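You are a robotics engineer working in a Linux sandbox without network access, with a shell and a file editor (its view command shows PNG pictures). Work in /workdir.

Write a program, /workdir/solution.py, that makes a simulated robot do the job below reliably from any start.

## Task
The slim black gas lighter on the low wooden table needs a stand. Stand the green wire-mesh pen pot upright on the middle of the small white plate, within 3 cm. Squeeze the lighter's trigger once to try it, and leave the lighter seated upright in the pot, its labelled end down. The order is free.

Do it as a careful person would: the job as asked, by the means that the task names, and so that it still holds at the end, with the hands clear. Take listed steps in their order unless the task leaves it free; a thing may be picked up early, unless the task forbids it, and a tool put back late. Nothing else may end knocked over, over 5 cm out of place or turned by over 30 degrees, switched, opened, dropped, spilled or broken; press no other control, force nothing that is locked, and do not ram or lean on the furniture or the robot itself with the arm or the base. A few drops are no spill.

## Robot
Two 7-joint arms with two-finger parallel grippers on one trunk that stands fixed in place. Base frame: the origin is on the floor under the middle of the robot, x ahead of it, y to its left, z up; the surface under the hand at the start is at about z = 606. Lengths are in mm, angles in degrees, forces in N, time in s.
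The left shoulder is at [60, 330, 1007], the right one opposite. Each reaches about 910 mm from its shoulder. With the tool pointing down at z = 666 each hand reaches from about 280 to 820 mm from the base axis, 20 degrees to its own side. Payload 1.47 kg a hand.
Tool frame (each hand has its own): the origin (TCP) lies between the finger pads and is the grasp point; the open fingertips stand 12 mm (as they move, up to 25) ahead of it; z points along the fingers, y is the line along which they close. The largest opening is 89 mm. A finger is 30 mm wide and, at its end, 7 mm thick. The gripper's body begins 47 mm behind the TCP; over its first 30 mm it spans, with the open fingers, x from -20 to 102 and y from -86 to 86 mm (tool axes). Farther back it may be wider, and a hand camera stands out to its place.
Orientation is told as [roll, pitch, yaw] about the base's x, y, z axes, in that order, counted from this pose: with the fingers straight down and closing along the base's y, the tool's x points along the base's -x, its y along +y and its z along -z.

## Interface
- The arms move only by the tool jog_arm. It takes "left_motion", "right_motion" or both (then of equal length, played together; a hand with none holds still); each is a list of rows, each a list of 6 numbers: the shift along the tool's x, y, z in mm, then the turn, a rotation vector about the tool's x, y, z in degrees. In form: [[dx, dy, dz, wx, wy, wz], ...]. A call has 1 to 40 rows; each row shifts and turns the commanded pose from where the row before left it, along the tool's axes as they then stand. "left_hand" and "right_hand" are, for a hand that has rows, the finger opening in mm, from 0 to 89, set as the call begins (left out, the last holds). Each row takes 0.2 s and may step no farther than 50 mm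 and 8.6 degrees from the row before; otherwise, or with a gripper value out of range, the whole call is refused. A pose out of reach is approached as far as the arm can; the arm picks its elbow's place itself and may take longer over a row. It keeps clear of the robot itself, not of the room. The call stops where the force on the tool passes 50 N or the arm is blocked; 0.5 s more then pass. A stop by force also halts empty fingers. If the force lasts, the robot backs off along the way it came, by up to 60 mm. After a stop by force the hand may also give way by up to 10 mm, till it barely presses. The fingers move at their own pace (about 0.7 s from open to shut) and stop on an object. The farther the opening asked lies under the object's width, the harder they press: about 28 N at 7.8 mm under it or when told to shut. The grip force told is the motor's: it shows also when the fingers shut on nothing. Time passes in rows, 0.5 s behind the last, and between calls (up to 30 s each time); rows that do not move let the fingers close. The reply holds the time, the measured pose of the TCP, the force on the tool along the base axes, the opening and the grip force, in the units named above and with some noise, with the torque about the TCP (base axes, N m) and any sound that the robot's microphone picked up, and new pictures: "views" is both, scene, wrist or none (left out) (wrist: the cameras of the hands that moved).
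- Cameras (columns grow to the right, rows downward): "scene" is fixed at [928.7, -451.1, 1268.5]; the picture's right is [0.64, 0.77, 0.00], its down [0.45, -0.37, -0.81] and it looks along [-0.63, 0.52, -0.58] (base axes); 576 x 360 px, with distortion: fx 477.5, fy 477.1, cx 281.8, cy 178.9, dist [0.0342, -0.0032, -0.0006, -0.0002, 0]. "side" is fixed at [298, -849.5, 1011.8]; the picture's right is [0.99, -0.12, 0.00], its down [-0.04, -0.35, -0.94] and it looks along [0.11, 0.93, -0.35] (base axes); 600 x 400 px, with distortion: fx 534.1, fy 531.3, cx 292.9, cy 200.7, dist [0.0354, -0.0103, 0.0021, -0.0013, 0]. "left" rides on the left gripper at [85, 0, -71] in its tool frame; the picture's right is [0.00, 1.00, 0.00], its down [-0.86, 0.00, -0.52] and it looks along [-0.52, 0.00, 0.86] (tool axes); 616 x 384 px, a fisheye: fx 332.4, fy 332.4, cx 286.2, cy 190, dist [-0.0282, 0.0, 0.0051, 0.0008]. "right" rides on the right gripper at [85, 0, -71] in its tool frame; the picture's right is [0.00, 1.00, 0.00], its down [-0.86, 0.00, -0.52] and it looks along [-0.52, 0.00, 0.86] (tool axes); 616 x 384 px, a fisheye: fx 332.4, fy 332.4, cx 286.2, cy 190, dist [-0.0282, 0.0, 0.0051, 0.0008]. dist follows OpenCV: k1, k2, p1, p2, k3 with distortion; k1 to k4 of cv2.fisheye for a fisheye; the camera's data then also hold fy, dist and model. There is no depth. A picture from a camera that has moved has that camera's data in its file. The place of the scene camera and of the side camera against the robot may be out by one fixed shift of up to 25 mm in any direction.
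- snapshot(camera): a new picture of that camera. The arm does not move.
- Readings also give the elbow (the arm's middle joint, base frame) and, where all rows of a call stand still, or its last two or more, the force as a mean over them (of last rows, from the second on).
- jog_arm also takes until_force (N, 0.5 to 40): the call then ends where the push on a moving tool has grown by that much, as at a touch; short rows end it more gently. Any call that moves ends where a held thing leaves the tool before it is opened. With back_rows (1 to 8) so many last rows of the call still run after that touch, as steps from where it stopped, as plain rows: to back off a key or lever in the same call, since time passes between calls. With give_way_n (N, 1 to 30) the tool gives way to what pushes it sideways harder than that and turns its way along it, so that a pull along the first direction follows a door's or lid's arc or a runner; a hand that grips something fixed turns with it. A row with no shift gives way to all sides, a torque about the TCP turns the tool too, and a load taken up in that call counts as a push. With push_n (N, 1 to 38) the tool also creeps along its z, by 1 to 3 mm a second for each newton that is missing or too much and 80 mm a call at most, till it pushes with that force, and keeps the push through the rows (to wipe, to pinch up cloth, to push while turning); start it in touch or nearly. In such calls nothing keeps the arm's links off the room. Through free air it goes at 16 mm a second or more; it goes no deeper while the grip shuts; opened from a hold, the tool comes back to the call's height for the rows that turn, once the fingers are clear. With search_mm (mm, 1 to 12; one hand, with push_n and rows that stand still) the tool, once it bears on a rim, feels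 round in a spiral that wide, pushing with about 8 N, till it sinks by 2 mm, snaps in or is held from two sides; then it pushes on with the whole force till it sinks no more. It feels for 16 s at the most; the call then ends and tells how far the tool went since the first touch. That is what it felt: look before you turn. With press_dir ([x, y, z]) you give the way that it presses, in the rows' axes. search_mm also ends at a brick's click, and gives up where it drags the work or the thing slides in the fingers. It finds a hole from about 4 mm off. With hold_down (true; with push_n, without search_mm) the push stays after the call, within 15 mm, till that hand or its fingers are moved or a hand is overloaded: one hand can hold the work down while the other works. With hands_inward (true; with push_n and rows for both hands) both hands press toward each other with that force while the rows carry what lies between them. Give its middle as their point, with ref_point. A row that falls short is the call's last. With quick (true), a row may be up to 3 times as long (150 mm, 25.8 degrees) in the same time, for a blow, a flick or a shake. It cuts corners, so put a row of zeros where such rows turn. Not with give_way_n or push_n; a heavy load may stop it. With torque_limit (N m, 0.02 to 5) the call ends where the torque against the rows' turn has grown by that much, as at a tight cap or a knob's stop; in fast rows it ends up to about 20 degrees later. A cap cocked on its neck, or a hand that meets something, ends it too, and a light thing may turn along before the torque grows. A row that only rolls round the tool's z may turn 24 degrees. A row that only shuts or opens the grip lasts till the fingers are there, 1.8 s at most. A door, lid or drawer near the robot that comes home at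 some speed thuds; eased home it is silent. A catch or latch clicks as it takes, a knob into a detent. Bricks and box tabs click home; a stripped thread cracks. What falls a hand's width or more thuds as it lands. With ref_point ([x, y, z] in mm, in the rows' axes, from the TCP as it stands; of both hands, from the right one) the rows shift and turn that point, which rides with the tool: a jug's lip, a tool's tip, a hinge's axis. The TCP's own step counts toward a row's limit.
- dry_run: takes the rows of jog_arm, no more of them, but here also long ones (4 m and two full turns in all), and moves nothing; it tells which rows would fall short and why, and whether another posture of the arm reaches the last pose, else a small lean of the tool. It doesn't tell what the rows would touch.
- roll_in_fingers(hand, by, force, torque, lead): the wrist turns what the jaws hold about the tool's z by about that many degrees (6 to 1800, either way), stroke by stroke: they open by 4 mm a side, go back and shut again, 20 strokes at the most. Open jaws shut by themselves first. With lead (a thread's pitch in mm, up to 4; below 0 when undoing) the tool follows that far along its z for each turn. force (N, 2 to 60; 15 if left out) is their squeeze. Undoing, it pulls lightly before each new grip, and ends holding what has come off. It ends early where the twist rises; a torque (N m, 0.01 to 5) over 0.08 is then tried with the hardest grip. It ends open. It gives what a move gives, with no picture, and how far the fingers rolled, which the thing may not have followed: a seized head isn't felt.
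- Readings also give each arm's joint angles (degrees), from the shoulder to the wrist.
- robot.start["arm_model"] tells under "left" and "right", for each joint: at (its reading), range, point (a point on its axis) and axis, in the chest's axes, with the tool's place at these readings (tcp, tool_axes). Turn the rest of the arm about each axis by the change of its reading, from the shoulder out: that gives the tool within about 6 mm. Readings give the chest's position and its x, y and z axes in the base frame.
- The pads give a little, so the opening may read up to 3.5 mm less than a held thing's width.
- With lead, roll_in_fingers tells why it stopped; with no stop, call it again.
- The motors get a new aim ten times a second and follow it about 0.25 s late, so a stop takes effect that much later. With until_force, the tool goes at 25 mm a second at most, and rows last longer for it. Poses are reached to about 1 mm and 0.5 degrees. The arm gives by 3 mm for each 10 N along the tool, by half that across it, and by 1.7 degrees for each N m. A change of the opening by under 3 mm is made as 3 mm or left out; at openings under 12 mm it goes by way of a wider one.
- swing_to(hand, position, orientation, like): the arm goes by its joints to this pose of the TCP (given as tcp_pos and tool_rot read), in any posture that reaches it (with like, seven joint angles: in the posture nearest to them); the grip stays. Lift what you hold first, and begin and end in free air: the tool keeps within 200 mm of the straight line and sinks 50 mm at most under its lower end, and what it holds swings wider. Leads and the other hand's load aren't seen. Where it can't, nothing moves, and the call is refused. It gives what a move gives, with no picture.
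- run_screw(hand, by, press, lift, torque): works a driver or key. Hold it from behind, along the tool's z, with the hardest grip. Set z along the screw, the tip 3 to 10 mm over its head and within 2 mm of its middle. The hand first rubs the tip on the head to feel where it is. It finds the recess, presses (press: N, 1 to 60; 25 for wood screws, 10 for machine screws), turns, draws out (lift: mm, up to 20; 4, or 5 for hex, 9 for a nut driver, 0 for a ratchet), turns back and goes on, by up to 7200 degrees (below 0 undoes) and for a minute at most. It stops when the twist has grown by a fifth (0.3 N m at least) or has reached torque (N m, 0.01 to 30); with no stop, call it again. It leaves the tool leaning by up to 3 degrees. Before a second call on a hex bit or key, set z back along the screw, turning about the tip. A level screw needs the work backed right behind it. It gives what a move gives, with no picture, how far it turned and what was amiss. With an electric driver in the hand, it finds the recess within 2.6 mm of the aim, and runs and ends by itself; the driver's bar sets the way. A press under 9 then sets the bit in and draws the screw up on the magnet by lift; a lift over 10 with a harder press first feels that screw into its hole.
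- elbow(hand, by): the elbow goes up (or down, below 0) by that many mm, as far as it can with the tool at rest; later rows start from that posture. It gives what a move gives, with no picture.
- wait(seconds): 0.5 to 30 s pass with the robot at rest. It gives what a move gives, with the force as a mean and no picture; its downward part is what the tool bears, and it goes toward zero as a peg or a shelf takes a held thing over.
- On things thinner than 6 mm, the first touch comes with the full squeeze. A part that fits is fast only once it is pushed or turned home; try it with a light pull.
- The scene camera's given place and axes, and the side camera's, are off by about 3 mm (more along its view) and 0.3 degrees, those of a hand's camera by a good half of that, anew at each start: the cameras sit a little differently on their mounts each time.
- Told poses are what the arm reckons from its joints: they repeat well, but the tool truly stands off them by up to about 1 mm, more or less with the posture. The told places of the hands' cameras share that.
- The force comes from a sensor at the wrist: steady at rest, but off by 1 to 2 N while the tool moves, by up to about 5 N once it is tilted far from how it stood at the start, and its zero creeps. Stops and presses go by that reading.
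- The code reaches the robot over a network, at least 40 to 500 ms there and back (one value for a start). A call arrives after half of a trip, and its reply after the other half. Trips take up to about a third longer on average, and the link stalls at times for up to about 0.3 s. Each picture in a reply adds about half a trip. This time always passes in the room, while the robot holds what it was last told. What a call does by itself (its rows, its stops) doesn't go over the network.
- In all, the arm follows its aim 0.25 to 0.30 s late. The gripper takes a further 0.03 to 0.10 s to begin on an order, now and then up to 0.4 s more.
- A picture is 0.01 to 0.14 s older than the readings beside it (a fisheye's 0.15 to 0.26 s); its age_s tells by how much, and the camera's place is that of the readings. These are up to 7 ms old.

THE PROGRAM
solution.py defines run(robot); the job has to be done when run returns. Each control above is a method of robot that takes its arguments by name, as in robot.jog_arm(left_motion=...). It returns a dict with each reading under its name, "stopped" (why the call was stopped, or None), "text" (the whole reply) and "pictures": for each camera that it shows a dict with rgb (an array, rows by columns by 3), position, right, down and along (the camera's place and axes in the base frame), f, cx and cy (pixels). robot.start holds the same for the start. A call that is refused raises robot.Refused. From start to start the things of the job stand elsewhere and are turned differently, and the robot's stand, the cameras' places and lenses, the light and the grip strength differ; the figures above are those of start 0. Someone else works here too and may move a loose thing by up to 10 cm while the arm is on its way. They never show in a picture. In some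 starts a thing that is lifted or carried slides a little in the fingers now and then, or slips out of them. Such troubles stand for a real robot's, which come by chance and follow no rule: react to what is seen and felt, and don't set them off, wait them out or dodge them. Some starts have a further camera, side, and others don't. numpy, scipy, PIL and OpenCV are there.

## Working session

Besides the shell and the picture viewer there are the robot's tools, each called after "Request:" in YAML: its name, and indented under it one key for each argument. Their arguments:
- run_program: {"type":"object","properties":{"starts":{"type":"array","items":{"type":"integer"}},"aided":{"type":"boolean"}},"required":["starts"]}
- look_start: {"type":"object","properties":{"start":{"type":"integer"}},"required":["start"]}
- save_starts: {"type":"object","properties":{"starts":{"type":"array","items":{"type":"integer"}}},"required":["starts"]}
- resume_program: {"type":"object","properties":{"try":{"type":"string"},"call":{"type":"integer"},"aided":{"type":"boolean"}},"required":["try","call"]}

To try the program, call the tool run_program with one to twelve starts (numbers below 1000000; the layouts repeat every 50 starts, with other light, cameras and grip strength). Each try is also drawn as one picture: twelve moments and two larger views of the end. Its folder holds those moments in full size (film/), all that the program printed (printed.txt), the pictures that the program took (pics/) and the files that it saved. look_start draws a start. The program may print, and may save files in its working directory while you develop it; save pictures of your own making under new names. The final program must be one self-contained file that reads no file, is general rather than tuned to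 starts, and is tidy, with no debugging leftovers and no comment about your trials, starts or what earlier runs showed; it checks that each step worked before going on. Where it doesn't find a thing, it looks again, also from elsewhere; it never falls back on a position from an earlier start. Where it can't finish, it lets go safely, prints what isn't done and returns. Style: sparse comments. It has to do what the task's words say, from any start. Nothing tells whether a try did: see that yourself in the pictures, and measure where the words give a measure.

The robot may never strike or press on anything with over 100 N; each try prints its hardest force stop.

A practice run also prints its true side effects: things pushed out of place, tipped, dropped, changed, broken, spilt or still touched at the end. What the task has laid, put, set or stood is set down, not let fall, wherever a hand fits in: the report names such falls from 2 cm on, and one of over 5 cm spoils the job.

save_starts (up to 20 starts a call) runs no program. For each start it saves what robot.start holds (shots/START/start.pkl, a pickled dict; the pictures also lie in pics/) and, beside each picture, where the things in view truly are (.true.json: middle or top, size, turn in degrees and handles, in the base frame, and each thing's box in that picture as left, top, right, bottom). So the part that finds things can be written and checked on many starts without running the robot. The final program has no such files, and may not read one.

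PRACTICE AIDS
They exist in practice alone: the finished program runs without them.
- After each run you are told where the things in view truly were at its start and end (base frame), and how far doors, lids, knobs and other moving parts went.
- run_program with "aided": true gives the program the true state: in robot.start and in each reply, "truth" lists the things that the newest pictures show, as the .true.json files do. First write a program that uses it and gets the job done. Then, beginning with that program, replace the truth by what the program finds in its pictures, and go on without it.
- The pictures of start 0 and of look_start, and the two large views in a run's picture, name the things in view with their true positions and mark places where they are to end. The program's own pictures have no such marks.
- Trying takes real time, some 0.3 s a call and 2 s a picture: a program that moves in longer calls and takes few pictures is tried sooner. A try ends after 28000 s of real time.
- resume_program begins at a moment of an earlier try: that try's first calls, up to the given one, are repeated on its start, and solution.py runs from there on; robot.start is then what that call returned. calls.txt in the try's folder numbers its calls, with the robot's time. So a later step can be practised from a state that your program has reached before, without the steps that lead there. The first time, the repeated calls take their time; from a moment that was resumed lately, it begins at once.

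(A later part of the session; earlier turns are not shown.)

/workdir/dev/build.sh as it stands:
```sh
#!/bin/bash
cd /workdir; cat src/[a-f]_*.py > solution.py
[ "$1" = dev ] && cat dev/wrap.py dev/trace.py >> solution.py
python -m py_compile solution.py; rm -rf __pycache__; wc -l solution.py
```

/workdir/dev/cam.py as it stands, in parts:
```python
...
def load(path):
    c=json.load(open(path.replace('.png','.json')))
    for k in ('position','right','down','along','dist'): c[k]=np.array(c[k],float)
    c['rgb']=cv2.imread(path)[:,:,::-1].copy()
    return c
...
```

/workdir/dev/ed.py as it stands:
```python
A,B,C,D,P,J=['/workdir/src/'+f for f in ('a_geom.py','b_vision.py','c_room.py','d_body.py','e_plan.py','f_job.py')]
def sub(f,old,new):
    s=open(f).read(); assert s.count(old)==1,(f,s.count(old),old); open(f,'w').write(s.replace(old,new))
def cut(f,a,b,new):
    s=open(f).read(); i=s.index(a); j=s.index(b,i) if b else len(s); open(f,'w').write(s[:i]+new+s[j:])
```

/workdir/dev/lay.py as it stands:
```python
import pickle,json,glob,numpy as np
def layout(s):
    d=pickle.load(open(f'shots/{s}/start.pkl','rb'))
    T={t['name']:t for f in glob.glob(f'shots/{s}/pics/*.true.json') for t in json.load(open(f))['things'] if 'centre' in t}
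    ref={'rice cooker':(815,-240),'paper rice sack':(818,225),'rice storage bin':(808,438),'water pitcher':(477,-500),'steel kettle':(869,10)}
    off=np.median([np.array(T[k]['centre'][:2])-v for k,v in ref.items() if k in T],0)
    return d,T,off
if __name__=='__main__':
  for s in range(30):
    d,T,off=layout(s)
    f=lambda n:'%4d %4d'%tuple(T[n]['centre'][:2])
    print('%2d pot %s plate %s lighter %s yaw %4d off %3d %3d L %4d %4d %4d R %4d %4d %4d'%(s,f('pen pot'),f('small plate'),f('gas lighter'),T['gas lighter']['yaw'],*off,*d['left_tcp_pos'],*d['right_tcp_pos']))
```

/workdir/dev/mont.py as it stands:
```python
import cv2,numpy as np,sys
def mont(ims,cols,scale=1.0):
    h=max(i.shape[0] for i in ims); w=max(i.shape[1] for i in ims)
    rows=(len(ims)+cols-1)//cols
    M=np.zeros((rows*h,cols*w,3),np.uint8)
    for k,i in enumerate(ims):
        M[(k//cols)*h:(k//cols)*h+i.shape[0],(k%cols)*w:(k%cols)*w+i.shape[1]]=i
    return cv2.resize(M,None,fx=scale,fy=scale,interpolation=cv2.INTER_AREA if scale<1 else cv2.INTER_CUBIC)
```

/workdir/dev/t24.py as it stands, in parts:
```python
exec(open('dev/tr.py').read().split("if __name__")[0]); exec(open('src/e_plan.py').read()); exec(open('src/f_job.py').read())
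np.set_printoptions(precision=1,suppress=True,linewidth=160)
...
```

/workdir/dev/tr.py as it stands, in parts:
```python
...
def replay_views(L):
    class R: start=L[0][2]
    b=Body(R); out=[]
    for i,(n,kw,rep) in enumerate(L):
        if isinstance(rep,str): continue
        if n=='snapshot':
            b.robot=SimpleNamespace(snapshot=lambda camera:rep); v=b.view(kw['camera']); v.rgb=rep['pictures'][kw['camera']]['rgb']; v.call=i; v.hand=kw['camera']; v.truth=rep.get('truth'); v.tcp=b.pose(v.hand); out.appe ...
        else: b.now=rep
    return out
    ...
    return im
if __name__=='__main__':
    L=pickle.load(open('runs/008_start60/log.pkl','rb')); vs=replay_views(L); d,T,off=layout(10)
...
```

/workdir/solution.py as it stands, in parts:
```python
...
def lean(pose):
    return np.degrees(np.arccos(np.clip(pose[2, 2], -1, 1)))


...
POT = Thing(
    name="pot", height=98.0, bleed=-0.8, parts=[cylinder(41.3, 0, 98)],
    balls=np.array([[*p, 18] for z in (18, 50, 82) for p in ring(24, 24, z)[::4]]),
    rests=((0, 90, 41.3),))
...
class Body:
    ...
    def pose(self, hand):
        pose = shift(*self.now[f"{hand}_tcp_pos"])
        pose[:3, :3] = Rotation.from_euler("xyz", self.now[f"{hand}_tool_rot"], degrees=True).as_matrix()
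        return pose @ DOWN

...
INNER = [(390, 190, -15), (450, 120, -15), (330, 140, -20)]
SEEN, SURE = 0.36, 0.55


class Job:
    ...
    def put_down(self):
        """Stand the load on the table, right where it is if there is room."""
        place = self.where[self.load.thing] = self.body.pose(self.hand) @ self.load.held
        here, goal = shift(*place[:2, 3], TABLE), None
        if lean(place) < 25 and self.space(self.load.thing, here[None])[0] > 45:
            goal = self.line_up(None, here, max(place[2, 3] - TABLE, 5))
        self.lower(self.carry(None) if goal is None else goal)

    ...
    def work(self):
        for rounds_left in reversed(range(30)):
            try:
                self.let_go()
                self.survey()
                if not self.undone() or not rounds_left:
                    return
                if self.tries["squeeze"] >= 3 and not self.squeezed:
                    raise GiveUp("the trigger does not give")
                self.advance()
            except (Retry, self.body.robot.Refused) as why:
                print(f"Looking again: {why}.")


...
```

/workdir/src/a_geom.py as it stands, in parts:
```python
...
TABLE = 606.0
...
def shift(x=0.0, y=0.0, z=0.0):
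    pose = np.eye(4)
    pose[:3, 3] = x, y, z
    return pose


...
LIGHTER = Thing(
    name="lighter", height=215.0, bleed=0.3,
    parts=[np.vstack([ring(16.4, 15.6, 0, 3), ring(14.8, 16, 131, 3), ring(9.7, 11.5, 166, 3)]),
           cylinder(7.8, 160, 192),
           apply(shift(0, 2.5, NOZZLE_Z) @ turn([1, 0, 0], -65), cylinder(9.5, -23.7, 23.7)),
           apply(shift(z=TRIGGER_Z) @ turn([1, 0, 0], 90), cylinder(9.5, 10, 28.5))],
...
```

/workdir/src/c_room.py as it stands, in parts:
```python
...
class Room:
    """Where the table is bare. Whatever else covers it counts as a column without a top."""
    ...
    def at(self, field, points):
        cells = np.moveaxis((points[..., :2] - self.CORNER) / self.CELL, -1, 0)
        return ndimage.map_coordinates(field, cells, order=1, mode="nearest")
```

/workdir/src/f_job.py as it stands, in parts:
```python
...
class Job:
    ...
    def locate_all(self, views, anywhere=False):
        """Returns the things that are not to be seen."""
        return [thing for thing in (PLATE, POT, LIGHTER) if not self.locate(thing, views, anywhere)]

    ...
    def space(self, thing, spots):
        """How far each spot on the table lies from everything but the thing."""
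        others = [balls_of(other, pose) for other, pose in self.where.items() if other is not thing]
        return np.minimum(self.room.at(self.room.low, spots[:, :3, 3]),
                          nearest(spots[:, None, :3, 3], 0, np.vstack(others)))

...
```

View /workdir/runs/023_start227/film.png

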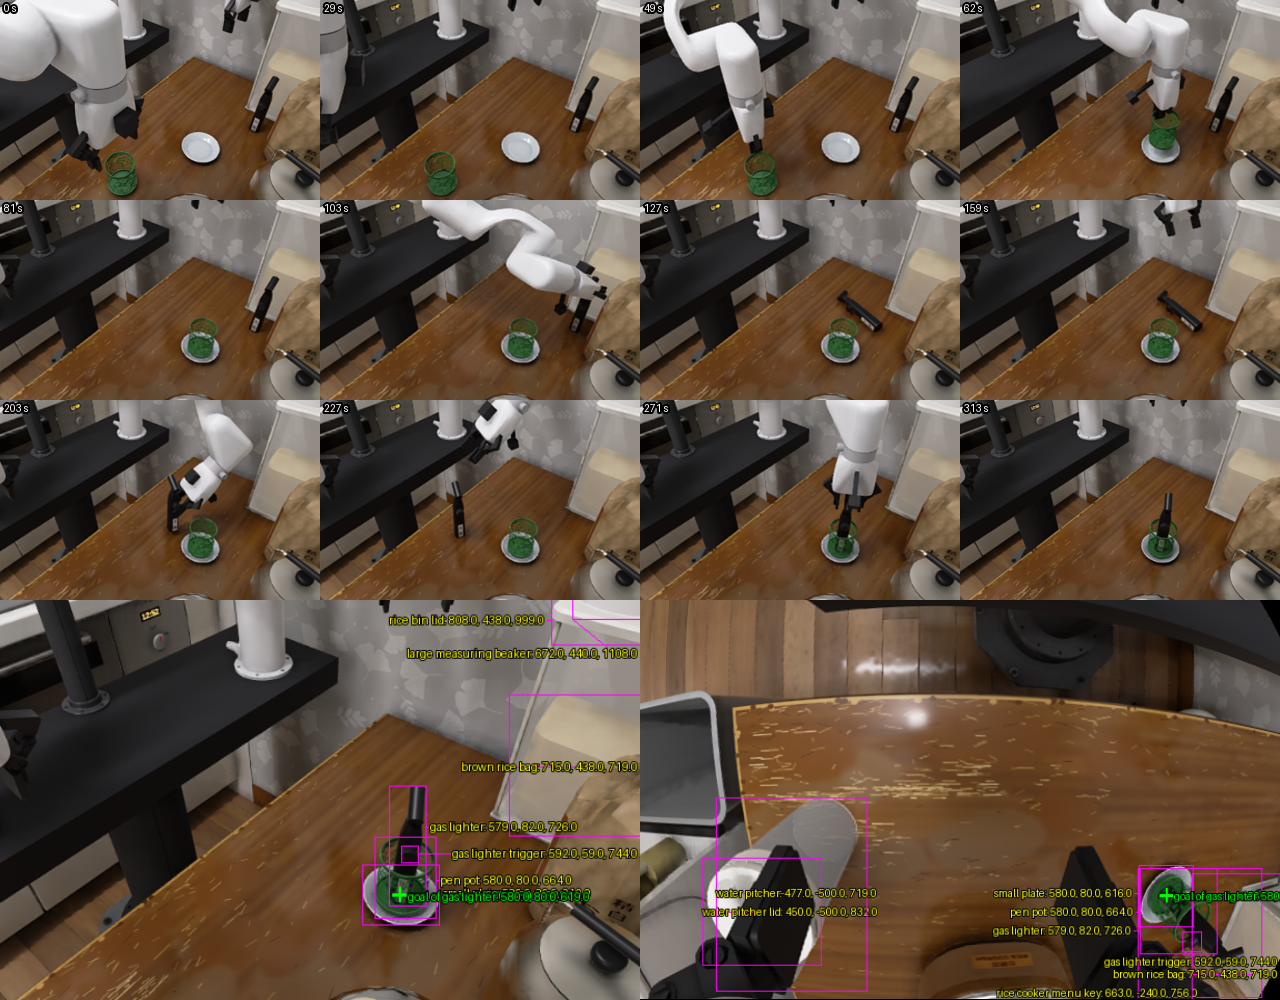

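```bash
cd /workdir; python - <<'E'
import sys; sys.argv=['x']
exec(open('dev/tr.py').read().split("if __name__")[0]); exec(open('src/e_plan.py').read()); exec(open('src/f_job.py').read())
L=pickle.load(open('runs/023_start227/log.pkl','rb')); idx=[i for i,(n,_,_) in enumerate(L) if n=='snapshot']; vs=replay_views(L[:idx[5]+1])
class R: start=L[0][2]
j=Job(R); j.locate_all(vs[:6],True); j.room=Room(vs[:6],list(j.where.items()))
for p in ((639,196),(646,210),(650,215),(660,230)):
    s=shift(*p,TABLE)[None]; print(p,j.space(LIGHTER,s),j.room.at(j.room.low,s[:,:3,3]),j.room.at(j.room.tall,s[:,:3,3]))
E
grep -h -A3 "has slid in the fingers" runs/0[12]*/log.txt | grep -E "^ +(#|fit_load)" | sed 's/ J \[[^]]*\]//' | cut -c1-110 | awk 'NR<=36'
```

```text
(639, 196) [51.92344053] [51.92344053] [102.79113586]
(646, 210) [40.26495489] [40.26495489] [94.13294674]
(650, 215) [35.35533906] [35.35533906] [90.]
(660, 230) [26.92582404] [26.92582404] [80.15609771]
   #58 t105 jog_a l [490, 190, 843] w 0.0 F [0.8, 0.3, -0.7] stopped in row 4 (left hand): the held thing left
   #59 t107 jog_a l [491, 190, 844] w 52.0 F [0.8, 0.4, -0.4]
   #55 t87 jog_a l [577, 61, 841] w 22.1 F [-0.4, 0.2, -1.1]
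   #56 t89 jog_a l [578, -60, 843] w 22.1 F [-0.4, 0.5, -1.7]
   #88 t131 jog_a l [534, 6, 840] w 22.1 F [-0.3, -0.2, -1.0]
   #89 t133 jog_a l [582, -56, 840] w 22.1 F [0.1, 0.3, -1.2]
   #114 t170 jog_a l [534, -9, 839] w 0.0 F [-0.9, 0.2, 2.8] stopped in row 5 (left hand): the held thing left
   #115 t172 jog_a l [534, -9, 839] w 52.1 F [-0.5, 0.1, 0.3]
   #64 t103 jog_a l [373, 77, 838] w 21.6 F [0.0, 0.0, -1.2]
   #65 t106 jog_a l [483, 30, 838] w 21.6 F [-0.2, 0.3, -1.1]
   #70 t159 jog_a r [378, -100, 824] w 22.0 F [0.1, 0.1, -1.1]
   #56 t111 jog_a l [468, 70, 828] w 22.2 F [0.4, 0.4, -1.2]
  fit_load False2 lighter at [481, 73, 721] lean 1.7 | err [2.9, 5.8, 5.6] tilt 4 dyaw -0 best q0.84 n19 slid 
   #55 t109 jog_a l [482, 70, 825] w 21.9 F [0.4, -0.4, 4.0]
   #56 t110 jog_a l [482, 70, 825] w 21.9 F [0.3, -0.3, 0.8] stopped in row 3 (left hand): the force on the to
  fit_load False2 lighter at [468, -124, 716] lean 4.1 | err [0.1, 0.6, 0.9] tilt 4 dyaw -2 best q0.71 n19 sli
   #57 t130 jog_a r [476, -131, 826] w 22.0 F [0.0, 0.2, -1.6]
  fit_load False2 lighter at [473, -129, 717] lean 0.1 | err [-0.6, 0.6, 0.6] tilt 1 dyaw -2 best q0.69 n19 sl
  fit_load False2 lighter at [478, -128, 717] lean 1.9 | err [-1.2, 0.8, 2.9] tilt 2 dyaw 0 best q0.76 n19 sli
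   #85 t180 jog_a r [481, -128, 821] w 22.0 F [0.1, 0.4, -1.3]
   #86 t182 jog_a r [481, -128, 820] w 22.0 F [-0.2, 0.4, 0.2] stopped in row 4 (right hand): the force on the
  fit_load False2 lighter at [547, 137, 713] lean 1.9 | err [0.3, -2.0, -1.6] tilt 3 dyaw 1 best q0.74 n19 sli
   #61 t118 jog_a l [543, 137, 826] w 21.9 F [0.3, -0.1, -1.1]
   #62 t120 jog_a l [544, 138, 821] w 21.9 F [0.1, 0.0, 0.5] stopped in row 6 (left hand): the force on the to
  fit_load False2 lighter at [548, 131, 714] lean 0.5 | err [0.8, 0.4, -0.5] tilt 1 dyaw 0 best q0.74 n19 slid
   #83 t155 jog_a l [547, 133, 828] w 21.9 F [0.4, -0.1, -1.0]
   #84 t157 jog_a l [548, 133, 824] w 21.9 F [0.3, 0.0, 0.0] stopped in row 5 (left hand): the force on the to
  fit_load False2 lighter at [512, 58, 717] lean 7.1 | err [-1.7, 3.1, 2.1] tilt 6 dyaw 0 best q0.71 n19 slid 
   #142 t290 jog_a r [518, 71, 821] w 22.1 F [-0.6, -0.2, -1.5]
  fit_load False2 lighter at [517, 70, 717] lean 0.3 | err [-1.0, 2.9, 1.3] tilt 1 dyaw -0 best q0.68 n19 slid
  fit_load False2 lighter at [409, -95, 714] lean 9.3 | err [1.4, 1.7, -1.2] tilt 8 dyaw 0 best q0.69 n19 slid
   #54 t122 jog_a r [416, -78, 826] w 21.9 F [-0.2, 0.3, -0.9]
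  fit_load False2 lighter at [413, -79, 717] lean 0.3 | err [1.6, 1.9, -1.9] tilt 1 dyaw -0 best q0.71 n19 sli
   #55 t115 jog_a l [552, 218, 837] w 0.0 F [-0.1, -0.7, 0.0] stopped in row 6 (left hand): the held thing lef
   #56 t117 jog_a l [552, 218, 837] w 52.0 F [0.3, -0.5, -0.1]
  fit_load False2 lighter at [469, 138, 713] lean 5.0 | err [1.7, 1.0, -2.4] tilt 5 dyaw 1 best q0.76 n19 slid
```

```bash
cd /workdir; python - <<'E'
exec(open('dev/ed.py').read())
sub(J,"""        place = self.where[self.load.thing] = self.body.pose(self.hand) @ self.load.held
        here, goal = shift(*place[:2, 3], TABLE), None
        if lean(place) < 25 and self.space(self.load.thing, here[None])[0] > 45:
""","""        thing = self.load.thing
        place = self.where[thing] = self.body.pose(self.hand) @ self.load.held
        here, goal = shift(*place[:2, 3], TABLE), None
        if lean(place) < 25 and self.space(thing, here[None])[0] > FOOTPRINT[thing]:
""")
sub(J,"SEEN, SURE = 0.36, 0.55\n","SEEN, SURE = 0.36, 0.55\nFOOTPRINT = {POT: 45.0, LIGHTER: 27.0}\n")
E
(python dev/ev.py lslide 77 53 57 > /tmp/a.txt 2>&1 & python dev/ev.py lslide,pslide 50 68 > /tmp/b.txt 2>&1; wait); cat /tmp/a.txt /tmp/b.txt | sed 's/Looking again: //g' | cut -c1-190
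dev/build.sh; awk 'length>115' solution.py; python -m pyflakes solution.py 2>&1 | head; grep -n -E "open\(|truth|pickle|SPY|HOOK|import " solution.py; grep -n "#" solution.py | grep -v -- "----" | cut -c1-130; md5sum solution.py
```

```text
77 pR0/1 lL45/20 lL0/1 lL52/3 | err 0 1 clicks 1 t168 cpu23 jm5  bin 2@58/b1 lslide LEAN lighter 2 OK 
53 pL0/1 lL60/26 lR15/2 lL52/4 | err 0 5 clicks 1 t166 cpu24 jm9  bin 15@59/b1 lslide LEAN lighter 4 the lighter has slid in the fingers. OK 
57 pL0/1 lL30/6 lL0/2 lL62/3 | err 0 1 clicks 1 t163 cpu23 jm9  lslide the lighter has slid in the fingers. OK 
50 pR15/4 lL30/9 lL0/1 lL62/3 | err 0 0 clicks 1 t164 cpu22 jm9  bin 13@0/b4 beaker 8@0/b17 wall 9@0/b22 lslide the lighter has slid in the fingers. OK 
68 pL0/1 lL60/19 lL0/1 lL62/3 | err 0 1 clicks 1 t153 cpu21 jm10  lslide LEAN lighter 2 the lighter has slid in the fingers. OK 
50 pR15/4 pL0/1 lL30/9 lR52/3 | err 0 2 clicks 1 t161 cpu20 jm9  bin 13@0/b4 beaker 8@0/b17 wall 9@0/b22 pslide the pot has slid in the fingers. OK 
68 pL0/1 pL0/1 lL60/19 lR62/3 | err 0 2 clicks 1 t158 cpu20 jm10  pslide the pot has slid in the fingers. OK 
1306 solution.py
python3.13: No module named pyflakes
2:from collections import Counter
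3:from dataclasses import dataclass
4:from functools import partial
5:from itertools import cycle, product
6:from types import SimpleNamespace
8:import cv2
9:import numpy as np
10:from scipy import ndimage
11:from scipy.spatial.transform import Rotation
123:# The lighter's trigger faces its -y.
370:# How far a guess may be off: in mm along, and in degrees about, the base axes.
539:            # Next to the robot there is floor instead of table; only the walls go on there.
547:        # Shiny sides mirror the table, so such things show only higher up.
549:        # What has nearly the table's colour has vague edges: go by the steepest looks, and keep wide of it.
552:        # Small islands are mostly glare, so they are shunned but bar no way.
640:# Heights of the foot over the table. Even from the fingertips the pot hangs clear of the plate,
641:# and the lighter reaches the table before it can fall over.
716:    # Margins to: low clutter, tall clutter, table, own stand, other arm, joint limits, the aim, each thing.
844:# Places for a hand to look from: x, y toward its own side, tilt. The inner ones need no map of the room.
1dd4f0f12e73ba5b3d0b1d3ceb827c45  solution.py
```

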